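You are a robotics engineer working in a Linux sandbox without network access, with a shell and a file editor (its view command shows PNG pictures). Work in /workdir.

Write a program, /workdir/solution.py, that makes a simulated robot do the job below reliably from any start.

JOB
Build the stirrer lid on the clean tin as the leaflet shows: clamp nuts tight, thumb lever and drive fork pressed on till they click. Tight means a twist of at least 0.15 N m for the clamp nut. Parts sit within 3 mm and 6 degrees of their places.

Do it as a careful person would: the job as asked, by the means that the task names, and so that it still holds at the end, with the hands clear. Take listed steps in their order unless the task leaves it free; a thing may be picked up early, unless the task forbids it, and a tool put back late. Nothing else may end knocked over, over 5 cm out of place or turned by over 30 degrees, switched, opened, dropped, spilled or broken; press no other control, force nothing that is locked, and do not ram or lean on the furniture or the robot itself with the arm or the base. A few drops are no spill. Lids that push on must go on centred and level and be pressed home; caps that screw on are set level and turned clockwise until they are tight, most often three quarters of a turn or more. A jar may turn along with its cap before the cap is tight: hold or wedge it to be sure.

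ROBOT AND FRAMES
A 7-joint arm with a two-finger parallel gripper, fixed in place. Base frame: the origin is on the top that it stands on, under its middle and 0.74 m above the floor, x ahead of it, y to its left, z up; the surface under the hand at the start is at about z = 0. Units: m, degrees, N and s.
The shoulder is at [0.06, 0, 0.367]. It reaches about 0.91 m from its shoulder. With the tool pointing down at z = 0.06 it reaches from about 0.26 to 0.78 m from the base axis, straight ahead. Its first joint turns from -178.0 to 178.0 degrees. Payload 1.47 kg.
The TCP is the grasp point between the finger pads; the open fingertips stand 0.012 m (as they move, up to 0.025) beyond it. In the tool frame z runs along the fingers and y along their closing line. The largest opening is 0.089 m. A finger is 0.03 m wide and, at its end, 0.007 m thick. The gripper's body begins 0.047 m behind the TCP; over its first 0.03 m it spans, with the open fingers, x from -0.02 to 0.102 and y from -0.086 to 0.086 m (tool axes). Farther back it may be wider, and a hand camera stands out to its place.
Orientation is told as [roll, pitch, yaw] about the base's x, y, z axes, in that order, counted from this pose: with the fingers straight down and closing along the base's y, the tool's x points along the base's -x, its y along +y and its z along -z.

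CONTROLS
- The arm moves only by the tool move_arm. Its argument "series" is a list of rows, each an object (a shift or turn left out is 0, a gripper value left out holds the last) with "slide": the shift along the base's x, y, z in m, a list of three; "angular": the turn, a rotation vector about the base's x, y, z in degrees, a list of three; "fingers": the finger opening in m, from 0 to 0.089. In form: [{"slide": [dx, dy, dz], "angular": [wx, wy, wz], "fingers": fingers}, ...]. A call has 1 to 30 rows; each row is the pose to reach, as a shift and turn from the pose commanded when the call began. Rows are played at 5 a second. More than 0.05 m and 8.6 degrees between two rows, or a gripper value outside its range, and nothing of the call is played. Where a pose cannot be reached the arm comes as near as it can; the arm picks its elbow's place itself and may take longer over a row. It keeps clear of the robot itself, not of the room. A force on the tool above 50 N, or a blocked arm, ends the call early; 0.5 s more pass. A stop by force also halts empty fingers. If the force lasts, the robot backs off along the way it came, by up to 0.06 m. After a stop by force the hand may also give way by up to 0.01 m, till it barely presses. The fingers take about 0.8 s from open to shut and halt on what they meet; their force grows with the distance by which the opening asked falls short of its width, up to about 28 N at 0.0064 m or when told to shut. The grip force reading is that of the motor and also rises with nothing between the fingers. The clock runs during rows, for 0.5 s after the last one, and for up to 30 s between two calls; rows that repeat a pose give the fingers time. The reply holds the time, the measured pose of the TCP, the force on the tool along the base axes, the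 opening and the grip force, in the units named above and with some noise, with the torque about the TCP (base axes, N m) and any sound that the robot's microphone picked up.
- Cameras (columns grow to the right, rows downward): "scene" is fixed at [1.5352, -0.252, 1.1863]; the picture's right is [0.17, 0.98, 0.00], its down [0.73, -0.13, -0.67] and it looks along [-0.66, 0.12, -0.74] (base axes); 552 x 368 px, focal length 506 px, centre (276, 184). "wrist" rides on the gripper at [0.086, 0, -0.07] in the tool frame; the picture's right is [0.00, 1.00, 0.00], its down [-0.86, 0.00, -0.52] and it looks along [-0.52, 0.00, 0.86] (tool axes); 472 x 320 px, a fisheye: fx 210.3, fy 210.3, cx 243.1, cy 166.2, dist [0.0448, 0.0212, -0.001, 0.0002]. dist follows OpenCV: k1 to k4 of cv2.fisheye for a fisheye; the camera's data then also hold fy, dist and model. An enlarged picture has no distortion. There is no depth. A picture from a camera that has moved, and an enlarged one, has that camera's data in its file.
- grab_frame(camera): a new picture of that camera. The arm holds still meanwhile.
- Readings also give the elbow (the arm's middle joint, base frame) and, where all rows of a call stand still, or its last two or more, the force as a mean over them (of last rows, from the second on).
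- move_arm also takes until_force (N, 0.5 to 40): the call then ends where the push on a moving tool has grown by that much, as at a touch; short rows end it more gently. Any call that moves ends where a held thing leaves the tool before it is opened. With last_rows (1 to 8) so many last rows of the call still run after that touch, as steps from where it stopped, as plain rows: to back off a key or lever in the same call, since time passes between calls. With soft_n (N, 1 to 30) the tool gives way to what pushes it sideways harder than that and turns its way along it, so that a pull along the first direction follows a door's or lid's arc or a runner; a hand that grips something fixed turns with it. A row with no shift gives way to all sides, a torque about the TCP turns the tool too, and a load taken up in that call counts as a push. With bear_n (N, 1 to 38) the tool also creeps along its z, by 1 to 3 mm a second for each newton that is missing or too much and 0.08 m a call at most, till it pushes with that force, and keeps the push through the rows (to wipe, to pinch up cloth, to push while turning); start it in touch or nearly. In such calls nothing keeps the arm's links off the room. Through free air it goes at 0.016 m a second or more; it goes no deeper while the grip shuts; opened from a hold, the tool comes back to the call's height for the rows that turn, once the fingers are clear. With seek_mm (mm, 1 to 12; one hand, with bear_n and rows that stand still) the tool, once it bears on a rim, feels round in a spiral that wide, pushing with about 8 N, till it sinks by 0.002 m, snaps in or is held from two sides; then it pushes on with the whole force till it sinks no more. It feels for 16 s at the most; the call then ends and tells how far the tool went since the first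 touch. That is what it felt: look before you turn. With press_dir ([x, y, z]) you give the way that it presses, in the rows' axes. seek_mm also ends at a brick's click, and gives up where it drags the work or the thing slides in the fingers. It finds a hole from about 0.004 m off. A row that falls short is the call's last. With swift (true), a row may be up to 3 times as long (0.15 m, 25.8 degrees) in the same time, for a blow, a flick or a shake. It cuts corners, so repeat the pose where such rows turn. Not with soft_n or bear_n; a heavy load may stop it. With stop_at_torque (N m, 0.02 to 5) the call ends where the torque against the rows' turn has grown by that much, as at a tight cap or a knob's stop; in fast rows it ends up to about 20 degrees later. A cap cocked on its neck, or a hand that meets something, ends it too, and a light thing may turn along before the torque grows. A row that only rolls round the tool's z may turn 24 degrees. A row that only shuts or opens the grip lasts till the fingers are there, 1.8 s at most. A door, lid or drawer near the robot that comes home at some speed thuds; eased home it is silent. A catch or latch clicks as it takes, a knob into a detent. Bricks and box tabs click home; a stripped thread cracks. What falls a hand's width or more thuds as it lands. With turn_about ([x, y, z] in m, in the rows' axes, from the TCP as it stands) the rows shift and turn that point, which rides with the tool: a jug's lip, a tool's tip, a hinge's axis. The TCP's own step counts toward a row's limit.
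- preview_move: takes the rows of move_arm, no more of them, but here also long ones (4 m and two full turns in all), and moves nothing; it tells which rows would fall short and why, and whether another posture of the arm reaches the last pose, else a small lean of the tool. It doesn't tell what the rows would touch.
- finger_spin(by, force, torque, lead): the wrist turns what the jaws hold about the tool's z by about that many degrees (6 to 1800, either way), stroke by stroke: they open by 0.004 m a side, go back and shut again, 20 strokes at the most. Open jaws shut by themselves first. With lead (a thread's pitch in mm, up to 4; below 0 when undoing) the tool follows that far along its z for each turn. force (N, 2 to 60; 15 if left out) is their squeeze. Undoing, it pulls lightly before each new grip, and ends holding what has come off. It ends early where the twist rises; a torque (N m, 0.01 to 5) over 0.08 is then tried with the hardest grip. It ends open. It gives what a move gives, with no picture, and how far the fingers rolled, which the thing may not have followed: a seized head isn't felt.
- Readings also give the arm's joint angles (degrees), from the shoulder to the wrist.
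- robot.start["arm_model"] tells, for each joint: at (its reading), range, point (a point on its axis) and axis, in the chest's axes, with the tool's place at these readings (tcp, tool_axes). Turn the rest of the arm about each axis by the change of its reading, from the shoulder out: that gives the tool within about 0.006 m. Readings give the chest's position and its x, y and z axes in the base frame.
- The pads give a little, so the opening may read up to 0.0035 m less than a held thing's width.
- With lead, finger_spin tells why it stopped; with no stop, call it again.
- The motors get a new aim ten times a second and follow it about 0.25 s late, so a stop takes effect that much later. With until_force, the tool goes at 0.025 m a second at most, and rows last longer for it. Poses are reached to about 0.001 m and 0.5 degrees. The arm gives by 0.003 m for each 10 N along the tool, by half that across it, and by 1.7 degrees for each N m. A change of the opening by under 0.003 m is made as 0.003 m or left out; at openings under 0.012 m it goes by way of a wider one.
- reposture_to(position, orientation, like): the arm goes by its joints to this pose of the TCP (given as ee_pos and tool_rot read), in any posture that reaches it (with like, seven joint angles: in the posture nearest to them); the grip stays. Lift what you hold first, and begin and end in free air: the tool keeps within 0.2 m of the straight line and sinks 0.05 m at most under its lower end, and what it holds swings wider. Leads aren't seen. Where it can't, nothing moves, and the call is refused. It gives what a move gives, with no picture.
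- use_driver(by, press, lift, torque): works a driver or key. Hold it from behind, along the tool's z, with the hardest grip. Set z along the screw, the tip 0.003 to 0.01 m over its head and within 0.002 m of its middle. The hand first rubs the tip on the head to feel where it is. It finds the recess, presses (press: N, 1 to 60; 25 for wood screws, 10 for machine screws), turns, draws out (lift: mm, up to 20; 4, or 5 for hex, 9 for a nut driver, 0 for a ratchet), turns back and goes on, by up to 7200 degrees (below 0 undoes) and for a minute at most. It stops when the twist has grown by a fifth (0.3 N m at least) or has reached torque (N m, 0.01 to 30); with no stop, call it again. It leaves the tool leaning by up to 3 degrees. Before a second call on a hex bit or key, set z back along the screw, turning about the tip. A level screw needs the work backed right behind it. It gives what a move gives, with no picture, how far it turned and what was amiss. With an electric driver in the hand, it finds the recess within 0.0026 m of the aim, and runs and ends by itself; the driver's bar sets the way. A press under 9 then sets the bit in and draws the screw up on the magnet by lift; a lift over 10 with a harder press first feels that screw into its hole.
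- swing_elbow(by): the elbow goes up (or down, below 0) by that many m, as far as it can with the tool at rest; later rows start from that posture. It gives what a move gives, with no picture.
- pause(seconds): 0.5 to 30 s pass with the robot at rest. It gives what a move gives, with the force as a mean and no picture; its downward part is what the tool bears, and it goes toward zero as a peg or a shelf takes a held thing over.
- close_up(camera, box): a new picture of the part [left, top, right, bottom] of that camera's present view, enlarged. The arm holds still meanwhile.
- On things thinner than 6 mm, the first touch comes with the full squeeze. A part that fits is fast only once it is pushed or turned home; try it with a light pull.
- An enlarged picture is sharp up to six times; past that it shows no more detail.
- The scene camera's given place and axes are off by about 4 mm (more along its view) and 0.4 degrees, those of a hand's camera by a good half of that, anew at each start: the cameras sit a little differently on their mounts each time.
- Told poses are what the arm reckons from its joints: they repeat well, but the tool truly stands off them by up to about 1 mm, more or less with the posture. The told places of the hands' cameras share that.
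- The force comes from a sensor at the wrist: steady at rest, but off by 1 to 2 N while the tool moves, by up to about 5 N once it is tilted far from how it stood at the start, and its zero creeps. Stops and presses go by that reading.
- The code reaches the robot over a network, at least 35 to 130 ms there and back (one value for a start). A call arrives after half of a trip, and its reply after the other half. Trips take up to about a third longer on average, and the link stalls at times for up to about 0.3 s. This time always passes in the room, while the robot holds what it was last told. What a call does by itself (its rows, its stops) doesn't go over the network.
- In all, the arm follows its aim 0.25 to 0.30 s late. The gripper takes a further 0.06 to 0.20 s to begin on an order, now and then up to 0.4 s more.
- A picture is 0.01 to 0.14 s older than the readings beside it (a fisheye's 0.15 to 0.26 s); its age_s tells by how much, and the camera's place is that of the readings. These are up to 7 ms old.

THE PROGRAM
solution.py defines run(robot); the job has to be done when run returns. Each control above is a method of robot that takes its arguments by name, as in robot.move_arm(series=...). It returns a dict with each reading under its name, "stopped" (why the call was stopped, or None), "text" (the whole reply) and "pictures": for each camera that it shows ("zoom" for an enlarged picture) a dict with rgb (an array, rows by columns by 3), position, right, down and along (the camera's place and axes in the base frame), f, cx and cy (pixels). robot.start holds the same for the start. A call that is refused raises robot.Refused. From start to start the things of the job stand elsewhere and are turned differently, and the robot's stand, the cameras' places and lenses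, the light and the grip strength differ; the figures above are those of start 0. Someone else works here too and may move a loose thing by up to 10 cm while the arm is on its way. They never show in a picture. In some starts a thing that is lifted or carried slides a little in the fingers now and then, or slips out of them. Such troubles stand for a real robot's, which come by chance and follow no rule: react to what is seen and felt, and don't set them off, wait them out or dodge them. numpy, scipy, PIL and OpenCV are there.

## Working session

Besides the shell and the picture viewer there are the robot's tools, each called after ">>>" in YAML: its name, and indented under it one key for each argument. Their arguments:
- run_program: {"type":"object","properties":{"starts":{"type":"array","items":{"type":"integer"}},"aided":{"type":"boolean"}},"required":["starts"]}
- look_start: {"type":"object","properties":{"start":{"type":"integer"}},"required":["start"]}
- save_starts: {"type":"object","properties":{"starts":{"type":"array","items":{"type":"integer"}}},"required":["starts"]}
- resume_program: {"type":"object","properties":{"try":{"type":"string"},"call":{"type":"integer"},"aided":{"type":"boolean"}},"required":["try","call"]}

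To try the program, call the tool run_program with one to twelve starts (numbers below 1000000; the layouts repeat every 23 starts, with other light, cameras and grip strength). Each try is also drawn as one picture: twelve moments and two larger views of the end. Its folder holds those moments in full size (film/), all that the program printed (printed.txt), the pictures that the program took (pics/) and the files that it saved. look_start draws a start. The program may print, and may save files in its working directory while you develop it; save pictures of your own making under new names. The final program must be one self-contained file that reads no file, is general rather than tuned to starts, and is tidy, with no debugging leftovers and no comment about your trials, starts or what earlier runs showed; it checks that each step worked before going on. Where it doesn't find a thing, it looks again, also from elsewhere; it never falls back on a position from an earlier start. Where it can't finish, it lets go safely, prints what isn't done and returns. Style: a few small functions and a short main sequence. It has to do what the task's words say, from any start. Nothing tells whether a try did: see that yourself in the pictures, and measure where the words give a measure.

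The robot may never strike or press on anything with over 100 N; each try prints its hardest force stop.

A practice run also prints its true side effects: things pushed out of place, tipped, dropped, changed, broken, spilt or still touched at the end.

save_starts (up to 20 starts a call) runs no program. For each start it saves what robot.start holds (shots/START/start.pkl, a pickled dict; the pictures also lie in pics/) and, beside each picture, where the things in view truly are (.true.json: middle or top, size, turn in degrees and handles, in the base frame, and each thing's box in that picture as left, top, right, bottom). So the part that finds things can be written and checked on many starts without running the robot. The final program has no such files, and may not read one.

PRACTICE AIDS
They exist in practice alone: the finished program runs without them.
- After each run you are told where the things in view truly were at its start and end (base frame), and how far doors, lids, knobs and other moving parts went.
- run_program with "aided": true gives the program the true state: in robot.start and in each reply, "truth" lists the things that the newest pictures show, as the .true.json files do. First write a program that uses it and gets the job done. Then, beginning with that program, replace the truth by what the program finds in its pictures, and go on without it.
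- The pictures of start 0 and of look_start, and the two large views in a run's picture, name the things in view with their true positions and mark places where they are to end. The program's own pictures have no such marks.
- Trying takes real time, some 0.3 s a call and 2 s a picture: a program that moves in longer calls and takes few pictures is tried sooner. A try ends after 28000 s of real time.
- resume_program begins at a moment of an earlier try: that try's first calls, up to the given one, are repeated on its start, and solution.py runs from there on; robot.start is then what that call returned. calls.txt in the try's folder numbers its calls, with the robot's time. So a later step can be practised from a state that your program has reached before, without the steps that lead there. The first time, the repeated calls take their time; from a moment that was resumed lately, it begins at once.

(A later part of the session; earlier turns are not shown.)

```bash
cd /workdir && cat src/f_bench.py
```

```text
# ---------------------------------------------------------------- moving and looking

class Setback(Exception):
    """Something did not go as it should."""


class DeadEnd(Exception):
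    """It is no use to try again."""


SURE = 0.3  # the least score of a thing that is seen close by


class Bench:
    """The things as last seen, and the ways to move and look among them."""

    def __init__(self, robot):
        self.arm = Arm(robot)
        self.model = self.arm.model
        self.things = [Thing(Kind("stand", STAND), pose(), loose=False)]
        eye, along = (np.array(robot.start["pictures"]["scene"][key]) for key in ("position", "along"))
        self.middle = 1000 * (eye - along * eye[2] / along[2])  # of the work: where the scene camera looks, till the tin is found
        self.table = None  # an outline that surely lies on the table
        self.held, self.hold, self.width = None, None, 0  # what is in the hand, its pose there, and its width
        self.grasp, self.shunned = pose(), []  # the last grasp, and those that came before a setback
        self.last_seen = {}  # for each kind, where one went missing

    @property
    def area(self):
        return self.middle, 650

    def all(self, name):
        return [thing for thing in self.things if thing.kind.name == name]

    def without(self, thing):
        return [other for other in self.things if other is not thing]

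    def forget(self, thing):
        """Takes the thing off the list, so that it will be looked for."""
        self.things, self.held = self.without(thing), None
        self.last_seen[thing.kind] = thing.middle

    def lose(self, thing, why):
        self.forget(thing)
        raise Setback(f"the {thing.kind.name} {why}")

    def check(self, stopped=None):
        """Keeps track of the held thing, and raises a setback if it is gone or the arm was stopped."""
        if self.held:
            if stopped:
                self.arm.wait(1)
            self.held.pose = self.arm.pose @ self.hold
            if self.arm.opening < self.width - 5:
                self.lose(self.held, "slipped out of the hand")
        if stopped:
            raise Setback(f"the arm stopped: {stopped}")

    def move(self, goal, step=30.0, touch=None):
        """A straight move; with a touch in newtons, it tells whether that ended it."""
        stopped = self.arm.line(goal, step, **({"until_force": touch} if touch else {}))
        touched = bool(stopped) and "as much as was asked" in stopped
        self.check(None if touched else stopped)
        return touched

    def room(self, relief, tools, margin=14):
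        """How far the hand and its load stay over all that is near them."""
        room = hand_room(relief, tools, np.full(len(tools), max(self.arm.opening - 2 * GAP, 0)), margin)
        if self.held:
            room = np.minimum(room, relief.room(carry(tools @ self.hold, self.held.kind.shape.points), margin))
        return room

    def ways(self, relief, end):
        """Lists of postures that lead over all things to the end posture, the shortest first."""
        ups, downs = ([tuple(q) for q in (joints, *self.model.postures_over(joints))] for joints in (self.arm.joints, end))

        @lru_cache(None)
        def clear(a, b):
            passed = np.linspace(a, b, 2 + int(span(a, b) / 0.07))[1:]
            return self.room(relief, self.model.forward(passed)[0]).min() > 18 and arm_room(self.model, relief, passed, 48).min() > 0

        routes = [list(itertools.pairwise(dict.fromkeys([ups[0], up, down, downs[0]]))) for up in ups for down in downs]
        for legs in sorted(routes, key=lambda legs: sum(0.3 + span(a, b) for a, b in legs)):
            if all(clear(a, b) for a, b in legs[::2] + legs[1::2]):
                yield [q for a, b in legs for q in np.linspace(a, b, 2 + int(span(a, b) / 2))[1:]]

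    def swing(self, joints, splits=2):
        """A move by the joints, in shorter legs if it is refused; tells whether the arm took up that posture."""
        try:
            self.check(self.arm.swing(joints))
        except self.arm.robot.Refused:
            return splits > 0 and self.swing((self.arm.joints + joints) / 2, splits - 1) and self.swing(joints, splits - 1)
        return np.abs(self.arm.joints - joints).max() < 0.15

    def travel(self, goal, opening=None):
        """Goes straight up, across by the joints and straight down to the goal; higher if it finds no way."""
        relief, over, least = Relief(self.without(self.held)), goal, 0
        for attempt in range(6):
            lift, drop = np.maximum(30 - self.room(relief, np.array([self.arm.pose, over]), 14 + 2 * attempt), least)
            if lift > 2:
                self.move(raised(self.arm.aim, lift))
            if opening is not None and attempt == 0 and abs(opening - self.arm.opening) > 1:
                self.arm.grip(opening)
            ends, reached = self.model.postures(over := raised(over, drop))
            way = next(itertools.islice(self.ways(relief, ends[0]), attempt, None), []) if reached[0] else []
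            all(map(self.swing, way))
            if norm((self.arm.pose - over)[:3] * (300, 300, 300, 1)) < 20:
                return self.move(goal)
            least = 25 * (not way and attempt < 3)
        raise Setback("the arm finds no way")

    def picture(self, points, margin, pixels=1030):
        """A picture from where the hand is of these points and so many mm round them."""
        seen = carry(inv(self.arm.pose @ CAMERA), points)
        rays, pad = seen[:, :2] / np.maximum(seen[:, 2:], 20), margin / max(seen[:, 2].min(), 60)
        low, high = np.clip(rays.min(0) - pad, -0.9, 0.7), np.clip(rays.max(0) + pad, -0.7, 0.85)
        return self.arm.photo(low, high, min(1250, pixels / (high - low).max()))

    def viewpoints(self, target, distance):
        """Tool poses from which the camera has a free view of the target, the nearest first."""
        relief = Relief(self.without(self.held))
        tools = np.array([pose(target, Z * yaw) @ turned(Y, tilt) @ DOWN @ pose(-carry(CAMERA, distance * np.array([0, -0.1, 1])))
                          for yaw in range(0, 360, 20) for tilt in (-15, 0, 20, 45)])
        joints, good = self.model.postures(tools)
        good &= (self.room(relief, tools) > 25) & (arm_room(self.model, relief, joints) > 0)
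        good &= (np.abs(joints[:, 5]) > STRAIGHT) & (np.abs(joints[:, 6]) < 2.7)
        sights = np.stack([target + share * ((tools @ CAMERA)[:, :3, 3] - target) for share in np.linspace(0.25, 1, 30)], 1)
        costs = norm(joints - self.arm.joints, axis=1) + 5 * (relief.room(sights, 7) < 0) + 3 * (1 + tools[:, 2, 2])
        return tools[good][np.argsort(costs[good])]

    def two_pictures(self, points, target, distance, pixels=1030):
        """Pictures of the points from two sides."""
        views, pictures = self.viewpoints(target, distance), []
        while len(views) and len(pictures) < 2:
            self.travel(views[0])
            pictures.append(self.picture(points, 5, pixels))
            views = views[norm((views @ CAMERA)[:, :3, 3] - pictures[-1].eye, axis=1) > 0.7 * distance]
        if not pictures:
            raise Setback("the hand cannot get a view")
        return pictures

    def azimuth(self, point):
        x, y, _ = point - self.model.shoulder
        return np.degrees(np.arctan2(y, x))

    def lookout(self, reach, height, azimuth):
        return pose(self.model.shoulder * X, Z * azimuth) @ pose((reach, 0, height), Y * -18) @ turned(Z, 180) @ DOWN

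    def overview(self, reach, height):
        """Pictures of the whole table, from a fan of lookouts that ends short of the stand's post."""
        facing, pictures = self.azimuth(self.middle), []
        fan = [azimuth for azimuth in facing + np.arange(-84, 85, 28) if -160 < azimuth < 100]
        for azimuth in fan if self.azimuth(self.arm.pose[:3, 3]) < facing else fan[::-1]:
            with suppress(Setback):
                self.travel(self.lookout(reach, height, azimuth))
                pictures.append(self.arm.photo((-0.62, -0.92), (0.62, 0.42), 770))
        return pictures

    def find_jig(self):
        """Looks for the jig from one row of lookouts after another; tells it and the pictures that show it."""
        camera = self.arm.camera
        for pictures in filter(None, itertools.starmap(self.overview, LOOKOUTS)):
            nearest = min(pictures, key=lambda picture: norm(picture.eye - self.middle))
            camera.white = np.nanmedian(nearest.image[300:, :, 1:], (0, 1))
            for jig in search(KINDS["jig"], pictures, self.things, self.area, 1):
                camera.white += np.nanmedian(surroundings(jig, 25, pictures, self.things)[:, 1:], 0)
                if fit(jig, pictures, [], 4, mount_spread=MOUNT_SPREAD) > 0.2:
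                    return jig, pictures
        raise DeadEnd("the tin is nowhere to be seen")

    def survey(self):
        """Finds all things, and how the camera sits on the hand."""
        self.move(raised(self.arm.pose, max(450 - self.arm.pose[2, 3], 0)))
        self.swing(self.model.postures(self.lookout(*LOOKOUTS[0], self.azimuth(self.arm.pose[:3, 3])))[0][0])
        jig, pictures = self.find_jig()
        self.middle = jig.pose[:3, 3]
        self.things.append(jig)
        views = filter(None, itertools.chain([pictures], itertools.starmap(self.overview, LOOKOUTS[1:])))
        self.things += next(filter(None, (search_leaflet(view, self.things, self.area) for view in views)), [])
        for kind in list(KINDS.values())[2:]:
            found = search(kind, pictures, self.things, self.area, kind.count)
            self.things += [thing for thing in found if kind.pinches or thing.score > 0.12]
        self.calibrate(jig, pictures)
        for thing in self.things[2:]:
            fit(thing, pictures, self.things, 3)
        self.table = cv2.convexHull(np.float32([thing.middle[:2] for thing in self.things[1:]]))

    def calibrate(self, jig, pictures):
        """Looks at the jig from all round, which tells both its place and the camera's."""
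        views, pictures = self.viewpoints(carry(jig.pose, np.array([15, 0, 110])), 230), list(pictures)
        joints, camera, first = self.model.postures(views)[0], self.arm.camera, jig.pose
        for twist, lean in zip(np.linspace(-2.6, 2.6, 6), itertools.cycle((-0.2, 0.3))):
            self.travel(views[np.argmin(np.abs(joints[:, 6] - twist) + np.abs(views[:, 2, 0] - lean))])
            pictures.append(self.picture(jig.points, 6))

        def trial(shift):
            camera.mount, jig.pose = pose(shift), first
            for reach in (6, 3, 1.5):
                fit(jig, pictures, self.things, reach, (20, 20, 1, 0.2, 0.2, 20), mount_spread=MOUNT_SPREAD)
            return jig.score, camera.mount, jig.pose

        camera.mount = pose()
        for size in (4, 2):
            shifts = camera.mount[:3, 3] + size * np.array(list(itertools.product((-1, 0, 1), (-1, 0, 1), [0])))
            _, camera.mount, jig.pose = max(map(trial, shifts), key=lambda result: result[0])

    def look_round(self, kind, spot, reach):
        """Looks from two sides for a thing of this kind within reach of a spot, and adds it if it is there."""
        corners = spot + (reach + kind.shape.radius) * np.array([X + Y, X - Y, Y - X, -X - Y])
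        pictures = self.two_pictures(np.vstack([corners, spot + Z * kind.shape.radius]), spot, 150 + 1.1 * (reach + kind.shape.radius))
        found = search(kind, pictures, self.things, (spot, reach), 1, fallen=True)
        self.things += [thing for thing in found if thing.score > SURE]
        return any(thing.score > SURE for thing in found)

    def find(self, kind):
        """Finds a thing that is missing: near its last place, or else anywhere on the table."""
        with suppress(Setback):
            if kind in self.last_seen and self.look_round(kind, self.last_seen[kind] * (1, 1, 0), 125):
                return
        for pictures in filter(None, itertools.starmap(self.overview, LOOKOUTS * 2)):
            for guess in search(kind, pictures, self.things, self.area, 3, fallen=True):
                with suppress(Setback):
                    if self.look_round(kind, np.r_[guess.middle[:2], guess.points[:, 2].min()], 30):
                        return
        raise DeadEnd(f"a {kind.name} is nowhere to be seen")


LOOKOUTS = [(460, 530), (600, 450), (330, 450)]  # the hand's reach and height for an overview
MOUNT_SPREAD = 2.5, 2.5, 2.5, 0.3, 0.3, 0.3
```

```bash
cd /workdir && python3 final.py && cp -r src tmp/src_055 && cat src/c_vision.py
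```

```text
undefined set()
unused {'run', '__post_init__', '__init__', '_'}
1731 lines; longest 141 [654, 843, 862, 999]


# ---------------------------------------------------------------- seeing

@dataclass
class Camera:
    """What is learnt about the hand camera: its true pose seen from the told one, and the tint of the table."""
    mount: np.ndarray = field(default_factory=pose)
    white: np.ndarray = field(default_factory=lambda: np.zeros(2, np.float32))


class Picture:
    """A flat picture from the hand camera; its channels are brightness, red over green and green over blue, as logarithms."""

    def __init__(self, logs, told, camera, focal, centre, tool, opening):
        self.told, self.camera, self.focal, self.centre = told, camera, focal, centre
        self.tool, self.opening = tool, opening
        logs = cv2.GaussianBlur(logs, (0, 0), 0.8)
        self.image = np.dstack([logs.mean(2), -np.diff(logs, axis=2)])

    @property
    def pose(self):
        return self.told @ self.camera.mount

    @property
    def eye(self):
        return self.pose[:3, 3]

    def project(self, points):
        seen = carry(inv(self.pose), points)
        return seen[..., :2] / np.maximum(seen[..., 2:], 1) * self.focal + self.centre

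    def sample(self, pixels):
        """The colours at a table of pixels, with the table as white; not a number outside."""
        colours = cv2.remap(self.image, pixels.astype(np.float32), None, cv2.INTER_LINEAR, borderValue=(np.nan,) * 3)
        return colours - np.r_[np.float32(0), self.camera.white]

    def frames(self, points):
        pixels = self.project(points)
        return ((pixels > 3) & (pixels < np.subtract(self.image.shape[1::-1], 4))).all(1)

    def shows(self, points, others):
        """Which points lie in the picture, with neither the fingers nor other things in front."""
        shown, back, eye = self.frames(points), inv(self.tool), self.eye
        shown[shown] = ~finger_shape(round(self.opening) + 2).hides(carry(back, points[shown]), carry(back, eye))
        for other in others:
            near = shown & (norm(np.cross(unit(points - eye), other.middle - eye), axis=1) < other.kind.shape.radius)
            if near.any():
                shown[near] = ~other.hides(points[near], eye)
        return shown

    @lru_cache(1)
    def clues(self, kind, shrink):
        """At a smaller scale: eight maps of how clear an edge lies in each direction, and one of the kind's paint."""
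        small = cv2.resize(self.image, None, fx=1 / shrink, fy=1 / shrink, interpolation=cv2.INTER_AREA)
        small[..., 1:] -= self.camera.white
        dy, dx = (np.nan_to_num(slope, copy=False) for slope in np.gradient(kind.contrast(small), axis=(0, 1)))
        xx, xy, yy = (cv2.GaussianBlur((a * b).sum(2), (0, 0), 0.8) for a, b in [(dx, dx), (dx, dy), (dy, dy)])
        maps = np.repeat(np.float32(kind.paint(small))[None], 9, 0)
        for layer, angle in enumerate(np.arange(8, dtype=np.float32) * np.pi / 4):
            clear = np.maximum((xx - yy) * np.cos(angle) + 2 * xy * np.sin(angle), 0) / (xx + yy + 0.03 ** 2)
            maps[layer] = cv2.GaussianBlur(clear * clear, (0, 0), 0.8)
        maps[:, [0, -1]] = maps[..., [0, -1]] = -1  # the border stands for all that is outside
        return maps

    def find_edges(self, kind, points, tangents, reach):
        """For edge points: the way across each, how far that way an edge is seen, how clear it is, and a pixel's size."""
        across, pixels = unit(np.cross(points - self.eye, tangents)), self.project(points)
        normal, along = (self.project(points + 0.01 * way) - pixels for way in (across, tangents))
        size = 0.01 / (norm(normal, axis=1) + 1e-9)
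        reach = max(2, reach / np.median(size))
        steps = np.arange(-2 * round(reach) - 3, 2 * round(reach) + 4) / 2
        lines = pixels[:, None] + steps[:, None] * unit(normal)[:, None]
        profile = kind.contrast(sum(self.sample(lines + k * unit(along)[:, None]) for k in (-1.5, 0, 1.5)) / 3)
        slope = np.nan_to_num(norm(profile[:, 2:] - profile[:, :-2], axis=2))
        before, here, after, steps = slope[:, :-2], slope[:, 1:-1], slope[:, 2:], steps[2:-2]
        merit = np.sqrt(here) * np.exp(-(steps / reach) ** 2) * (here > after) * (here >= before)
        best = np.arange(len(points)), merit.argmax(1)
        shift = steps[best[1]] + 0.25 * (before - after)[best] / np.minimum((before - 2 * here + after)[best], -1e-9)
        clear = np.clip((here[best] - 0.02) / 0.06, 0, 1) * (merit[best] > 0)
        return across, np.where(clear > 0, shift, 0) * size, clear, size


def seen_edges(thing, picture, others):
    """The thing's edge points and directions, in its own frame, that the picture should show."""
    if not picture.frames(thing.points).any():
        return np.zeros((2, 0, 3))
    points, tangents = thing.kind.shape.edges(carry(inv(thing.pose), picture.eye))
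    shown = picture.shows(carry(thing.pose, points), [other for other in others if other is not thing])
    return points[shown], tangents[shown]


def painted(thing, pictures, others, tolerance=22):
    """How much of the thing's outline is filled with its colour."""
    core, marks = carry(thing.pose, thing.kind.shape.core), [[0.5]]
    for picture in pictures:
        points = core[picture.shows(core, [other for other in others if other is not thing])]
        if len(points):
            marks.append(thing.kind.paint(picture.sample(picture.project(points)[None]), tolerance)[0])
    return np.concatenate(marks).mean()


ON_TABLE = 20, 20, 0.5, 0.2, 0.2, 20


def fit(thing, pictures, others, reach, spread=ON_TABLE, frame=None, mount_spread=(0,) * 6):
    """Moves the thing till its edges lie on those in the pictures, and scores the match from 0 to 1.

    The spreads tell how far the thing (along and about the frame's axes) and the camera may be from where they are thought."""
    stiffness, camera = 0.1 / (np.r_[spread, mount_spread] + 1e-4) ** 2, pictures[0].camera
    frame = pose(thing.middle) if frame is None else frame
    start, axes, mount, change = inv(frame) @ thing.pose, frame[:3, :3], camera.mount, np.zeros(12)
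    for turn, reach in enumerate(np.geomspace(reach, 0.6, 8)):
        if turn in (0, 4):
            views = [(picture, *seen_edges(thing, picture, others)) for picture in pictures]
            views = [view for view in views if len(view[1]) > 10]
        H, g, marks = np.diag(stiffness), -stiffness * change, []
        for picture, points, tangents in views:
            points, R = carry(thing.pose, points), picture.pose[:3, :3]
            across, shift, clear, size = picture.find_edges(thing.kind, points, tangents @ thing.pose[:3, :3].T, reach)
            J = np.hstack([across @ axes, np.radians(np.cross(points - carry(frame, change[:3]), across)) @ axes,
                           -across @ R, -np.radians(np.cross(points - picture.eye, across)) @ R])
            weight = clear / (1 + (shift / np.maximum(0.5 * reach, size)) ** 2) ** 2 / np.maximum(size / 0.4, 1) ** 2
            weight *= min(1, 30 / len(points))
            H, g = H + J.T @ (J * weight[:, None]), g + J.T @ (weight * shift)
            marks.append(clear * np.exp(-0.5 * (shift / np.maximum(0.35, 0.8 * size)) ** 2))
        change += np.linalg.solve(H, g)
        thing.pose = frame @ pose(change[:3], change[3:6]) @ start
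        camera.mount = mount @ pose(change[6:9], change[9:])
    thing.score = sum(map(np.sum, marks)) / (sum(map(len, marks)) + 0.1 * len(thing.kind.shape.points))
    thing.score *= painted(thing, pictures, others, 70) > 0.2  # in a deep shadow the hue is unsure
    return thing.score


def best_fit(thing, poses, pictures, others, spread, frame=None):
    """A copy of the thing, fitted from whichever of the poses leads to the best match."""
    trials, others = [Thing(thing.kind, T) for T in poses], [other for other in others if other is not thing]
    return max(trials, key=lambda trial: fit(trial, pictures, others, 3, spread, frame))


@lru_cache(None)
def sketch(shape, direction):
    """Some of the edges that are seen from a direction, which is given in whole numbers."""
    points, tangents = shape.edges(shape.middle + unit(np.array(direction) + 0.01) * max(300, 4 * shape.radius))
    some = np.random.default_rng(0).permutation(len(points))[:64]
    return points[some], tangents[some]


def sweep(kind, turns, spots, picture, shrink):
    """For such a thing at some neighbouring spots in each of the turns: the match, and the share that is in the picture."""
    maps, spot, core = picture.clues(kind, shrink), spots.mean(0), kind.shape.core[:16]
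    height, width = maps.shape[1:]
    lens = np.c_[np.eye(3, 2) * picture.focal, np.r_[picture.centre + 0.5, shrink]] / shrink @ inv(picture.pose)[:3]
    shifts, results = np.float32(lens[:, :3] @ (spots - spot).T)[:, None], []
    turns = pose(spot) @ turns
    for T, toward in zip(lens @ turns, unit((inv(turns) @ np.r_[picture.eye, 1])[:, :3] - kind.shape.middle)):
        points, tangents = sketch(kind.shape, tuple(np.round(4 * toward)))
        seen, ahead = carry(T, np.vstack([points, core])), tangents @ T[:, :3].T
        along = ahead * seen[:len(points), 2:] - seen[:len(points)] * ahead[:, 2:]
        layers = np.full((len(seen), 1), 8, np.int32)
        layers[:len(points), 0] = np.round(np.arctan2(along[:, 1], along[:, 0]) / np.pi * 8 + 4) % 8
        x, y, z = shifts + np.float32(seen).T[..., None]
        u, v = (np.clip(a / np.maximum(z, 1), 0, size - 1).astype(np.int32) for a, size in [(x, width), (y, height)])
        edges, paint = np.split(maps.take((layers * height + v) * width + u), [len(points)])
        results.append([np.maximum(edges, 0).mean(0) * np.abs(paint).mean(0) ** 2, (edges >= 0).mean(0)])
    return np.transpose(results, (1, 2, 0))


def promising(kind, points, picture, shrink, window):
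    """Which points have the kind's paint near them and, if it is grey, crossing edges."""
    def near(layer, size):
        return cv2.blur(np.maximum(picture.clues(kind, shrink)[layer], 0), (size, size))

    framed, good = picture.frames(points), near(8, 5) > 0.3
    if kind.hue is None:
        crossing = [np.minimum(near(layer, 2 * window), near(layer + 4, 2 * window)) > 0.018 for layer in range(4)]
        good = np.any(crossing, 0) & (near(8, window) > 0.7)
    u, v = (picture.project(points[framed]) / shrink - 0.5).astype(int).T
    framed[framed] = good[v, u]
    return framed


def guesses(kind, rest, pictures, others, area, count, floor):
    """The likeliest poses of such a thing at rest in an area given by its middle and radius, and how far off they may be.

    With a relief as the floor, it may also lie on top of that."""
    middle, radius = area
    girth = norm(carry(rest, kind.shape.points)[:, :2], axis=1).max()
    step = np.clip(girth / 13, 2, 8)
    spots = np.stack(np.meshgrid(*[np.arange(-radius, radius, step)] * 2, 0), -1).reshape(-1, 3)
    spots = spots[norm(spots, axis=1) < radius] + middle * (1, 1, 0)
    if floor:
        spots = np.vstack([spots, (spots + Z * floor.under(spots, 3)[:, None])[floor.under(spots, 3) > 3]])
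    lift = Z * min(carry(rest, kind.shape.middle)[2], 25)
    yaws = np.arange(0, 360 / (kind.fold if abs(rest[2, 2]) > 0.99 else 1), min(10, 100 * step / girth))
    turns = np.array([turned(Z, yaw) @ rest for yaw in yaws])
    scales = [picture.focal / norm(middle * (1, 1, 0) - picture.eye) for picture in pictures]
    shrinks = [max(1, round(step * scale / 2.6)) for scale in scales]
    likely = np.array([promising(kind, spots + lift, picture, shrink, round(girth * scale / shrink))
                       for picture, scale, shrink in zip(pictures, scales, shrinks)])
    spots, likely = spots[likely.any(0)], likely[:, likely.any(0)]
    framed, shown = np.array([(p.frames(spots + lift), p.shows(spots + lift, others)) for p in pictures]).transpose(1, 0, 2)
    keep = (likely & shown).sum(0) > 0.6 * shown.sum(0)
    spots, open_to = spots[keep], (shown | ~framed)[:, keep]
    sums, cells = np.zeros((2, len(spots), len(turns))), np.floor(spots[:, :2] / max(120, 2 * girth)) @ (1000, 1)
    for (picture, shrink, here), cell in itertools.product(zip(pictures, shrinks, open_to), np.unique(cells)):
        group = here & (cells == cell)
        if any(picture.frames(spots[group] + girth * way / 2).any() for way in (X, -X, Y, -Y)):
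            sums[:, group] += sweep(kind, turns, spots[group], picture, shrink)
    scores, best = sums[0] / (sums[1] + 0.4), []
    while len(best) < count and scores.max(initial=0) > 0.02:
        spot, turn = np.unravel_index(scores.argmax(), scores.shape)
        best.append(pose(spots[spot]) @ turns[turn])
        scores[np.ix_(norm(spots - spots[spot], axis=1) < 4 * step, np.cos(np.radians(yaws - yaws[turn])) > 0.8)] = 0
        scores[norm(spots - spots[spot], axis=1) < girth] *= 0.8
    return best, step


def overlap(thing, other):
    """Whether two things would lie in each other."""
    return any(np.mean(a.kind.shape.distance(carry(inv(a.pose) @ b.pose, b.kind.shape.core)) < 0) > 0.1
               for a, b in [(thing, other), (other, thing)])


def surroundings(thing, margin, pictures, others):
    """The colours seen on the level on which the thing lies, a margin away from it."""
    points = thing.points
    ring = np.unique(np.argmax(points[:, :2] @ outline(np.ones(3), 1, 0.1)[0][:, :2].T, 0))
    ring = points[ring] + margin * unit((points[ring] - thing.middle) * (1, 1, 0))
    ring[:, 2] = points[:, 2].min()
    return np.vstack([p.sample(p.project(ring)[None])[0, p.shows(ring, [thing, *others])] for p in pictures])


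def on_table(thing, pictures, others):
    """How far what lies round the thing has the table's grey, and not the colour of the floor."""
    return np.r_[KINDS["jig"].paint(surroundings(thing, 10, pictures, others)), 0.5].mean()


def search(kind, pictures, others, area, count, fallen=False):
    """Up to so many things of a kind in the area, the best matches first. Fallen ones may lie anyhow, and on other things."""
    trials, found = [], []
    floor = Relief([other for other in others if other.kind.name != "leaflet"]) if fallen else None
    for rest in kind.rests if fallen else [kind.rests[kind.usual]]:
        poses, step = guesses(kind, rest, pictures, others, area, 2 + 3 * count, floor)
        for T in poses:
            trials.append(trial := Thing(kind, T))
            fit(trial, pictures, others, 1.3 * step)
            trial.score *= painted(trial, pictures, others) * on_table(trial, pictures, others)
    for thing in sorted(trials, key=lambda trial: -trial.score):
        if len(found) < count and not any(overlap(thing, other) for other in [*found, *others]):
            found.append(thing)
    return found


def blackness(poses, pictures):
    """For poses of the leaflet: how much darker its black panel would be than the paper round it."""
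    frames, (rim, outward) = poses @ BLACK_PANEL[0], outline(BLACK_PANEL[1], 0, 14)
    steps = []
    for picture in pictures:
        inner, outer = (picture.sample(picture.project(carry(frames, rim + margin * outward)))[..., 0] for margin in (-9, 9))
        facing = np.sum(frames[:, :3, 2] * unit(picture.eye - frames[:, :3, 3]), 1) > 0.2
        steps.append(np.where(facing[:, None], np.clip(outer - inner, -1, 1), np.nan))
    return np.nansum(steps, (0, 2)) / (np.isfinite(steps).sum((0, 2)) + 10)


def search_leaflet(pictures, others, area):
    """The leaflet, if it is seen. Its panels look alike, so each guess is slid along the page till the black one fits."""
    def slid(T):
        return (T @ slides)[blackness(T @ slides, pictures).argmax()]

    kind, slides = KINDS["leaflet"], np.array([pose(X * shift) for shift in range(-240, 241, 6)])
    poses = np.array([kind.rests[0], *map(slid, guesses(kind, kind.rests[0], pictures, others, area, 120, None)[0])])
    trials = [Thing(kind, T) for T in poses[np.argsort(-blackness(poses, pictures))[:8]]]
    for trial in trials:
        fit(trial, pictures, others, 10)
        trial.pose = slid(trial.pose)
        fit(trial, pictures, others, 8)
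        trial.score *= blackness(trial.pose[None], pictures)[0]
    return [trial for trial in [max(trials, key=lambda trial: trial.score)] if trial.score > 0.12]
```

```bash
cd /workdir && sed -n 1,260p src/g_job.py
```

```text
# ---------------------------------------------------------------- handling

FIRM = 1.5, 1, 0.1, 0.5, 1, 0.7  # how far off a thing may sit in the hand: level along the pads, across them, and upward
SLID = 0.15, 1, 5, 0.5, 5, 0.7
ROLLED = 1.5, 1, 0.1, 0.5, 1, 3
ON_TIN = 1, 1, 0.3, 0.1, 0.1, 0.7
AROUND = 0 * X, X, Y, -X, -Y
WIGGLE = [0 * X] * 2 + [size * way for way in (X, Y, unit(X + Y), unit(X - Y)) for size in (2, 2, 0, -2, -2, 0, 0)]


def see_face(lever, picture):
    """The lever has the same outline upside down; only its ribs tell which face is turned to the camera."""
    facing = lever.pose[:3, 2] @ unit(picture.eye - lever.middle)
    line = carry(lever.pose, np.linspace((46, 0, 5.75), (68, 0, 5.75), 50) + 6 * np.sign(facing) * Z)
    if abs(facing) > 0.3 and picture.shows(line, []).all():
        ribbed = np.abs(np.diff(picture.sample(picture.project(line)[None])[0, :, 0])).mean() > 0.1
        if ribbed != (facing > 0):
            lever.pose = lever.pose @ pose(Z * 11.5, OVERTURNED)


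def see_closely(bench, thing, pictures, reach):
    """Measures where the thing lies; it may be a little way off from where it seemed, or end for end."""
    starts = [pose(thing.middle + 4 * way, Z * angle) @ pose(-thing.middle) @ thing.pose for way in AROUND for angle in (0, 180)]
    fit(thing, pictures, bench.things, reach)
    if (other := best_fit(thing, starts, pictures, bench.things, ON_TABLE)).score > thing.score + 0.04:
        say("OTHER", p6(inv(thing.pose) @ other.pose), round(other.score, 2))
        thing.pose, thing.score = other.pose, other.score
    if thing.score < SURE:
        bench.lose(thing, "is not where it was")
    if thing.kind.name == "lever":
        see_face(thing, pictures[0])


def close_on(bench, thing, move):
    """Looks at the thing from close by and shuts the fingers on it."""
    arm, planned, pictures, bench.grasp = bench.arm, Thing(thing.kind, thing.pose), [], move.grasp
    bench.travel(raised(thing.pose @ move.grasp, 45), move.width + 2 * GAP)
    for height, reach in [(26, 5), (8, 2)]:
        pictures.append(bench.picture(thing.points, 10))
        see_closely(bench, thing, pictures, reach)
        if norm(thing.middle - planned.middle) > 4 or norm(turn_of(thing.pose @ inv(planned.pose))) > 60:
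            raise Setback(f"the {thing.kind.name} lies otherwise than it seemed")
        bench.move(raised(thing.pose @ move.grasp, height), 10)
    if bench.move(thing.pose @ move.grasp, 2, touch=5):
        bench.lose(thing, "cannot be reached as it seemed")
    arm.grip(0)
    bench.width = move.width


def take(bench, thing, move):
    """Grips the thing and lifts it a little, and out from under the plate of the robot's stand."""
    arm = bench.arm
    close_on(bench, thing, move)
    if abs(arm.opening + 1 - move.width) > 3:
        arm.grip(move.width + 2 * GAP)
        bench.lose(thing, "was missed by the grip")
    bench.held, bench.hold = thing, inv(move.grasp)
    bench.check()
    see_hold(bench, bench.picture(thing.points, 10), carried=False)
    bench.move(raised(arm.aim, 25), 6)
    if Relief(bench.all("stand")).under(thing.points, 8).any():
        relief, shifts = Relief(bench.without(thing)), [gone * way for gone in (15, 30, 50, 80) for way in COMPASS]
        bench.move(pose(max(shifts, key=lambda shift: relief.room(thing.points + shift, 10) > 0)) @ arm.aim, 6, touch=5)


def see_hold(bench, picture, carried=True):
    """Measures how the thing sits in the hand. A carried one may have slid down or swung, and the lid rolls on its hub."""
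    thing, tool = bench.held, bench.arm.pose
    pinch = pose(carry(tool, Z * 18), Z * np.degrees(np.arctan2(-tool[0, 1], tool[1, 1])))
    slips = [pinch @ pose(-drop * Z, swing * Y) @ inv(pinch) @ thing.pose for drop in (0, -4, 4, 8, 13) for swing in (0, -8, 8)]
    fit(thing, [picture], bench.things, 3, FIRM, pinch)
    if carried and (slid := best_fit(thing, slips, [picture], bench.things, SLID, pinch)).score > max(thing.score + 0.045, SURE):
        say("SLID", p6(inv(pinch) @ slid.pose @ inv(thing.pose) @ pinch), round(slid.score, 2))
        thing.pose, thing.score = slid.pose, slid.score
    if thing.kind.name == "lid":
        rolls = [pinch @ turned(Z, angle) @ inv(pinch) @ thing.pose for angle in (0, -4, 4, -8, 8, -13, 13)]
        if (rolled := best_fit(thing, rolls, [picture], bench.things, ROLLED, pinch)).score > max(thing.score, SURE):
            say("ROLLED", p6(inv(pinch) @ rolled.pose @ inv(thing.pose) @ pinch), round(rolled.score, 2))
            thing.pose = rolled.pose
    bench.hold = inv(tool) @ thing.pose


def release(bench, opening=None):
    bench.held = None
    bench.arm.grip(opening or bench.width + 2 * GAP - 1)
    bench.move(raised(bench.arm.aim, 30), 8)


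def set_down(bench, end):
    """Leaves the held thing on the table, or lets it go over it."""
    thing = bench.held
    bench.travel(raised(end @ inv(bench.hold), 25))
    see_hold(bench, bench.picture(thing.points, 10))
    bench.move(raised(end @ inv(bench.hold), 5), 10)
    bench.move(raised(end @ inv(bench.hold), -3), 0.7, touch=3)
    thing.pose = end
    release(bench)
    if thing.points[:, 2].min() > 1:
        bench.forget(thing)


def drag(bench, thing):
    """Pulls a thing out of a place where it cannot be gripped properly; it may turn on the way."""
    move = drag_move(bench.model, bench.table, bench.things, thing)
    if not move:
        bench.lose(thing, "cannot be gripped")
    close_on(bench, thing, move)
    bench.move(raised(move.end @ move.grasp, 1), 5, touch=8)
    thing.pose = bench.arm.pose @ inv(move.grasp)
    release(bench)
    bench.forget(thing)


def parking(bench, thing, relief):
    """The poses in which a thing can be left out of the way, and their costs."""
    ends, costs = stations(free_spots(bench.model, bench.table, relief, thing), relief, thing.kind.shape, thing.kind.rests)
    if not len(ends):
        raise Setback(f"there is no room for the {thing.kind.name}")
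    return ends, costs


def put_away(bench):
    """Leaves the held thing on a free spot, rather not where the hand has just met trouble."""
    thing, relief = bench.held, Relief(bench.without(bench.held))
    ends, costs = parking(bench, thing, relief)
    tools, widths = ends @ inv(bench.hold), np.full(len(ends), bench.width)
    costs = costs + rough_cost(bench.model, tools, widths) + 5 * (norm(ends[:, :3, 3] - thing.middle, axis=1) < 50)
    best = np.argsort(costs)[:100]
    costs = costs[best] + close_cost(bench.model, relief, tools[best], widths[best], {})
    set_down(bench, ends[best[costs.argmin()]])


# ---------------------------------------------------------------- the job

@dataclass
class Step:
    """A part goes to its place on the seat. Entry and stop are the heights over that place at which it begins to engage,
    and down to which it slides under a light push; the finish brings it home from there."""
    part: str
    seat: str
    place: np.ndarray
    entry: float
    stop: float = 0
    finish: object = None
    push: float = 4
    slack: float = 1.2  # this far short of the stop it is surely engaged
    no_search: float = 2  # this near the stop the hand does not feel round; on the shaft that would turn the paddle
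    play: float = 5.8  # by how many degrees it may be turned in the end
    fastens: object = None  # the step of the part that this one holds down

    def goals(self, bench):
        """The poses that the part may have in the end."""
        fold = KINDS[self.part].fold
        return np.array([bench.all(self.seat)[0].pose @ self.place @ turned(Z, 360 * k / fold) for k in range(fold)])

    def goal(self, bench, like):
        return min(self.goals(bench), key=lambda T: norm(T[:3, :3] - like[:3, :3]))

    def height(self, bench, thing):
        """How high the thing is over the place."""
        return thing.pose[2, 3] - self.goals(bench)[0, 2, 3]

    def skew(self, bench):
        """How far the mounted part is turned on its seat."""
        like = self.mounted(bench).pose
        return turn_of(inv(self.goal(bench, like)) @ like)[2]

    def mounted(self, bench):
        """The part that has been put there, if any."""
        place = self.goals(bench)[0, :2, 3]
        return next((thing for thing in bench.all(self.part) if not thing.loose and norm(thing.pose[:2, 3] - place) < 15), None)


def make_room(bench, step):
    """Moves away the loose things that the hand could hardly get at once this part is in its place."""
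    placed = Thing(KINDS[step.part], step.goals(bench)[0])
    for thing in bench.things:
        if thing.loose and thing.kind.pinches and thing.kind is not placed.kind and Relief([placed]).under(thing.points, 68).any():
            later, grasps = Relief([*bench.things, placed]), grasps_of(thing.kind)
            chance = best_move(bench.model, (later, later), grasps, thing.pose, thing.pose[None], [0])
            if not chance or chance.cost > 6:
                if move := best_move(bench.model, (Relief(bench.things), later), grasps, thing.pose, *parking(bench, thing, later)):
                    take(bench, thing, move)
                    set_down(bench, move.end)


def fetch(bench, step):
    """Gets a loose part into the hand so that it can go to its place; tells the pose it is to have there."""
    kind, goals = KINDS[step.part], step.goals(bench)
    poses, widths, costs = grasps_of(kind)
    costs = costs + sum(2.0 * (np.sum(poses[:, :3, :3] * T[:3, :3], (1, 2)) > 2.95) for T in bench.shunned)
    fitting = (poses[:, 2, 2] < -0.999) & (norm(poses[:, :2, 3], axis=1) < 0.5) | (step.part != "nut")
    for tries in range(9):
        while len(bench.all(step.part)) < kind.count:
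            bench.find(kind)
        plans = [(next_move(bench.model, bench.table, bench.things, thing, goals, (poses, widths, costs), fitting, tries), thing)
                 for thing in bench.all(step.part) if thing.loose]
        move, thing = min(plans, key=lambda plan: plan[0].cost if plan[0] else np.inf)
        if not move:
            drag(bench, thing)
            continue
        take(bench, thing, move)
        if np.abs(goals - move.end).sum((1, 2)).min() == 0:
            return move.end
        set_down(bench, move.end)
    raise Setback(f"the {step.part} does not come upright")


def line_up(bench, step, like):
    """Brings the held part just over its place by sight, with a first look from the side."""
    thing, seat, relief, pictures = bench.held, bench.all(step.seat)[0], Relief(bench.without(bench.held)), []

    def over(height, aside=0):
        return raised(step.goal(bench, like), step.entry + height) @ inv(bench.hold) @ pose(aside * Y)

    lift = 25 + max(8 - bench.room(relief, np.array([over(25, aside) for aside in (0, 12, 25)])).min(), 0)
    bench.travel(over(lift, 25))
    for height in (lift, 10, 3):
        wanted = carry(step.goal(bench, like), thing.kind.shape.points)
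        around = seat.points[norm(seat.points - wanted.mean(0), axis=1) < 40]
        pictures.append(bench.picture(np.vstack([thing.points, wanted, around]), 8))
        fit(seat, pictures, bench.things, 2, ON_TIN)
        see_hold(bench, pictures[-1])
        if relief.room(carry(over(-step.entry + step.stop), PALM_SKIN), 2) < 0:
            raise Setback(f"the {step.part} has swung in the fingers")
        bench.move(over(height), 10)


def lower(bench, step):
    """Lowers the held part by feel as far as a light push takes it."""
    arm, free = bench.arm, bench.arm.force[2]

    def way_left():
        return step.height(bench, bench.held) - step.stop

    for _ in range(3):
        bench.move(raised(arm.aim, -way_left() - 4), 1.2, touch=step.push)
        say("height", round(way_left(), 1))
        if (before := way_left()) < step.slack:
            return
        bench.check(arm.bear([0 * X] * 10))
        say("borne", round(way_left(), 1))
        if way_left() > max(step.slack, 2):
            bench.check(arm.bear(WIGGLE))
            say("wiggled", round(way_left(), 1))
        if way_left() > max(step.slack, step.no_search):
            bench.check(arm.bear([0 * X] * 2, seek_mm=4))
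            say("felt", round(way_left(), 1), r1((inv(step.goal(bench, bench.held.pose)) @ bench.held.pose)[:2, 3]))
        if norm((bench.held.pose - step.goals(bench)[0])[:2, 3]) > 7:
            raise Setback(f"the {step.part} has slipped past its place")
        if way_left() < max(step.slack, 2.5):
            return
        if way_left() > before - 1.5:
            break
    bench.move(raised(arm.aim, 2))
    if arm.force[2] > free - 1.2:
        raise Setback(f"the {step.part} does not go in")
    bench.move(raised(arm.aim, -2))  # it pulls at its seat, so it has caught
```

```bash
cd /workdir && sed -n 261,511p src/g_job.py
```

```text
def see_lid(bench, pictures):
    """Measures anew where the lid sits in its play on the tin; what is mounted on it has gone along."""
    lid = bench.all("lid")[0]
    seen = best_fit(lid, [pose(1.5 * way) @ lid.pose for way in AROUND], pictures, bench.things, ON_TIN)
    say("  lid", p6(inv(lid.pose) @ seen.pose), round(seen.score, 2))
    for thing in filter(None, [step.mounted(bench) for step in STEPS if step.seat == "lid"]):
        thing.pose = seen.pose @ inv(lid.pose) @ thing.pose
    lid.pose = seen.pose


def see_neighbours(bench, step, pictures):
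    """Measures anew what may have moved in this step: the seal, and the clamp under a nut."""
    if step is not SEALING and SEALING.mounted(bench):
        fit(SEALING.mounted(bench), pictures, bench.things, 2, MOUNTED)
    if step.fastens:
        clamp, goal = step.fastens.mounted(bench), step.fastens.goals(bench)[0]
        seen = best_fit(clamp, [goal @ turned(Z, yaw) for yaw in (-5, 0, 5)], pictures, bench.things, (1, 1, 0.5, 0.5, 0.5, 8))
        clamp.pose = seen.pose if seen.score > SURE else clamp.pose
        say("SKEW", round(step.fastens.skew(bench), 1), round(seen.score, 2))


def look_at_build(bench, toward):
    """Pictures of all that is on the tin, from two sides that have a view of a point."""
    top = raised(bench.all("jig")[0].pose, 160)
    points = np.vstack([toward, carry(top, 65 * np.array([X, Y, -X, -Y, Z / 2]) - 20 * Z)])
    return bench.two_pictures(points, (top[:3, 3] + toward[toward[:, 2].argmax()]) / 2, 175, 515)


def inspect(bench, step):
    """Looks at the mounted part, in doubt more than once; tells how high it stands over its place."""
    thing = step.mounted(bench)
    for _ in range(3):
        pictures = look_at_build(bench, thing.points)
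        if step.seat == "lid":
            see_lid(bench, pictures)
        goal = step.goal(bench, thing.pose)
        starts = [thing.pose, *(raised(goal, height) for height in {0, 3, step.stop, step.entry})]
        starts += [thing.pose @ turned(Z, yaw) for yaw in (-35, -20, -9, 9, 20, 35) if thing.kind.fold != ROUND]
        seen = best_fit(thing, starts, pictures, bench.things, MOUNTED)
        shift, turn = (inv(goal) @ seen.pose)[:3, 3], turn_of(inv(goal) @ seen.pose) * (1, 1, thing.kind.fold != ROUND)
        say("INSPECT", step.part, r1(shift), r1(turn), round(seen.score, 2))
        if seen.score > SURE and norm(shift[:2]) < 2.7 and norm(turn) < step.play and shift[2] < step.stop + 3:
            thing.pose = goal @ pose(shift, turn * Z)
            watch(bench, pictures)
            see_neighbours(bench, step, pictures)
            return shift[2]
    if thing.fast:
        return step.height(bench, thing)
    if seen.score <= SURE:
        bench.lose(thing, "is not seen in its place")
    thing.pose, thing.loose = seen.pose, True
    raise Setback(f"the {step.part} does not sit right")


def upright_tool(bench, frame, opening):
    """The easier of the two upright tool poses that have the fingertips at the frame and close along its y."""
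    tools = np.array([frame @ pose(Z * fingertip(opening), Z * angle) @ DOWN for angle in (0, 180)])
    joints, reached = bench.model.postures(tools)
    return tools[np.argmin(np.abs(joints[:, 6]) + 9 * ~reached)]


def press(bench, step, top, opening=0, yaw=90, down_to=0):
    """Pushes straight down on the part's top with the fingertips, harder and harder, till it clicks or is that far down."""
    arm, thing = bench.arm, step.mounted(bench)
    home = upright_tool(bench, step.goals(bench)[0] @ pose(Z * top, Z * yaw), opening)
    bench.travel(raised(home, step.height(bench, thing) + 22), opening)
    free, clicks = arm.force, arm.clicks
    bench.move(raised(home, down_to - 3), 2, touch=4)
    while arm.clicks == clicks and (push := arm.force - free)[2] < 39:
        before = (arm.pose - home)[:3, 3]
        stopped = arm.line(pose((0.1 * push - 0.25 * before) * (1, 1, 0) - 2 * Z) @ arm.aim, 1)
        height = (arm.pose - home)[2, 3]
        say("push", r1((arm.pose - home)[:3, 3]), r1(arm.force - free))
        if stopped or height < (down_to or -4) or (opening and before[2] - 0.4 < height < 1.2):
            break
    thing.pose = raised(step.goal(bench, thing.pose), max((arm.pose - home)[2, 3], 0))
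    arm.line(raised(pose((arm.pose - home)[:3, 3]) @ home, 1), 1.5)
    if opening:
        arm.grip(opening + 6)
    bench.move(raised(arm.aim, 45))


def press_seal(bench, step):
    """Shut fingertips keep the seal level till the shaft is nearly through it; the rest goes astride the shaft."""
    if step.height(bench, step.mounted(bench)) > 26:
        press(bench, step, 14, down_to=25)
    press(bench, step, 14, opening=12.5, yaw=0)
    step.mounted(bench).fast = True


def click_on(bench, step, top):
    """Presses the part on unless it has clicked already; one that will not click is to be set on afresh."""
    thing = step.mounted(bench)
    for _ in range(2):
        if not bench.arm.clicks:
            press(bench, step, top)
    thing.fast, thing.loose = bench.arm.clicks > 0, bench.arm.clicks == 0
    if thing.loose:
        raise Setback(f"the {step.part} does not click")


def straighten(bench, frame, width):
    """Pinches the part at the frame, where it is so wide, so that it turns into line."""
    tool = upright_tool(bench, frame, width)
    bench.travel(raised(tool, 15), width + 11)
    if not bench.move(tool, 2, touch=5):
        bench.arm.grip(0)
    release(bench, width + 11)


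def press_fork(bench, step):
    """The fork turns freely on the shaft till it has clicked, so it is set straight first."""
    if abs(step.skew(bench)) > 2 and not bench.arm.clicks:
        straighten(bench, raised(step.goals(bench)[0], step.height(bench, step.mounted(bench)) + 13), 14)
    click_on(bench, step, 18.9)


def surround_nut(bench, step, twist):
    """Lowers the open fingers round the nut, with the last joint at this angle."""
    tool = pose(np.r_[step.goals(bench)[0, :2, 3], step.mounted(bench).pose[2, 3] + 18.5 + FINGERTIP]) @ DOWN
    tool = tool @ turned(Z, twist - np.degrees(bench.model.postures(tool)[0][0, 6]))
    bench.travel(raised(tool, 20), 29)
    if bench.move(tool, 2, touch=5):
        raise Setback("the hand met the nut")


def square(bench, step):
    """Sets the clamp under the nut straight by its outer end; a nut that is down is eased first."""
    if step.height(bench, step.mounted(bench)) < 2:
        surround_nut(bench, step, 90)
        bench.arm.grip(0)
        bench.arm.roll(-200, -0.5, step=10)
        release(bench, 29)
    straighten(bench, step.fastens.goals(bench)[0] @ pose((28, 0, 4.5)), 16)


def screw(bench, step):
    """Runs the nut down stroke by stroke on a straight clamp, and then tightens it in small steps."""
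    arm, nut = bench.arm, step.mounted(bench)
    if abs(step.fastens.skew(bench)) > 1.5:
        square(bench, step)
    surround_nut(bench, step, -150)
    idle, twists = [], []
    while len(idle) < 13:
        idle.append(arm.reply["ft_torque"][2])
        arm.grip(0)
        if arm.opening < 17:
            arm.grip(29)
            bench.lose(nut, "is not on its stud")
        if arm.roll(280, 0.8, stop_at_torque=0.1):
            break
        arm.grip(29)
        arm.roll(-280, step=23.5)
    while len(twists) < 9 and np.sum(np.array(twists) > 0.19) < 2:
        arm.roll(4, step=2)
        twists.append(arm.reply["ft_torque"][2] - np.mean(idle))
    say("twists", len(idle), r1(np.array(twists) * 100))
    release(bench, 29)
    if np.sort(twists)[-2:].mean() < 0.16:
        nut.fast, nut.loose = max(twists) >= 0.07, max(twists) < 0.07
        raise Setback("the nut is not tight")
    nut.pose = step.goal(bench, nut.pose)


MOUNTED = 2, 2, 3, 2, 2, 4
SEALING = Step("seal", "lid", pose(Z * 32.5), 38, 34, press_seal, push=8)
CLAMPING = [Step("clamp", "lid", T @ pose((44, 0, 14.8)), 22.2, slack=5) for T in STUDS]
STEPS = [Step("paddle", "jig", pose(Z * 12), 120, play=3.5),
         Step("lid", "jig", pose(Z * 124.5), 70, no_search=50),
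         SEALING,
         *CLAMPING,
         *[Step("nut", "lid", clamp.place @ pose(Z * 12), 10.2, 6, screw, fastens=clamp) for clamp in CLAMPING],
         Step("slide", "lid", pose((-45.6, 0, 20)), 4.5),
         Step("spring", "lid", pose((61.9, 0, 25.5)), 10, slack=3.5),
         Step("lever", "lid", pose((30, 0, 44)), 9, 1.5, partial(click_on, top=11.5), slack=2.7),
         Step("fork", "lid", pose(Z * 59.5), 11.5, 1.5, press_fork, slack=3)]


def prepare_lid(bench, step):
    """Clears the way for the lid. After trouble with it, the paddle is uncovered and checked once more."""
    if bench.shunned:
        if not bench.all("lid"):
            bench.find(KINDS["lid"])
        if bench.all("lid")[0].pose[2, 3] > 100:
            fetch(bench, step)
            put_away(bench)
        build(bench, STEPS[0])
    make_room(bench, step)


def build(bench, step):
    """Does what is still to do of one step, and checks it."""
    if not step.mounted(bench):
        if step.part == "lid":
            prepare_lid(bench, step)
        line_up(bench, step, fetch(bench, step))
        lower(bench, step)
        bench.held.loose, bench.held.fast = False, step.part == "nut" or bench.arm.clicks > 0
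        release(bench)
    height, thing = inspect(bench, step), step.mounted(bench)
    if step.finish:
        step.finish(bench, step)
        height = inspect(bench, step)
    if height > 2.3:
        thing.loose = not thing.fast
        raise Setback(f"the {step.part} stands too high")
    if step.fastens and abs(step.fastens.skew(bench)) > 3.2:
        raise Setback("the clamp has turned under its nut")
    if (seal := SEALING.mounted(bench)) and SEALING.height(bench, seal) > 1.3 and step.part != "fork":
        press_seal(bench, SEALING)


def persist(bench, step):
    """Tries a step again after each setback, with another grasp if there is one."""
    bench.shunned, bench.arm.clicks = [], 0
    for _ in range(12):
        try:
            if bench.held:
                put_away(bench)
            return build(bench, step)
        except Setback as setback:
            print(f"Trying again: {setback}.")
            say("SETBACK", setback)
            bench.shunned.append(bench.grasp)
    raise DeadEnd(f"the {step.part} does not come to its place")


def withdraw(bench):
    """Leaves what the hand may still hold on the table, and takes the hand away."""
    with suppress(Setback):
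        if bench.held:
            put_away(bench)
    with suppress(Setback):
        if bench.held:
            bench.move(raised(bench.arm.aim, -bench.held.points[:, 2].min() - 3), 2, touch=3)
            release(bench)
        bench.travel(bench.lookout(*LOOKOUTS[0], bench.azimuth(bench.middle)))


def run(robot):
    bench, left = Bench(robot), list(STEPS)
    try:
        bench.survey()
        while left:
            persist(bench, left[0])
            left.pop(0)
    except Exception as trouble:
        print(f"Giving up: {trouble}. Not done: {', '.join(step.part for step in left)}.")
    withdraw(bench)
```

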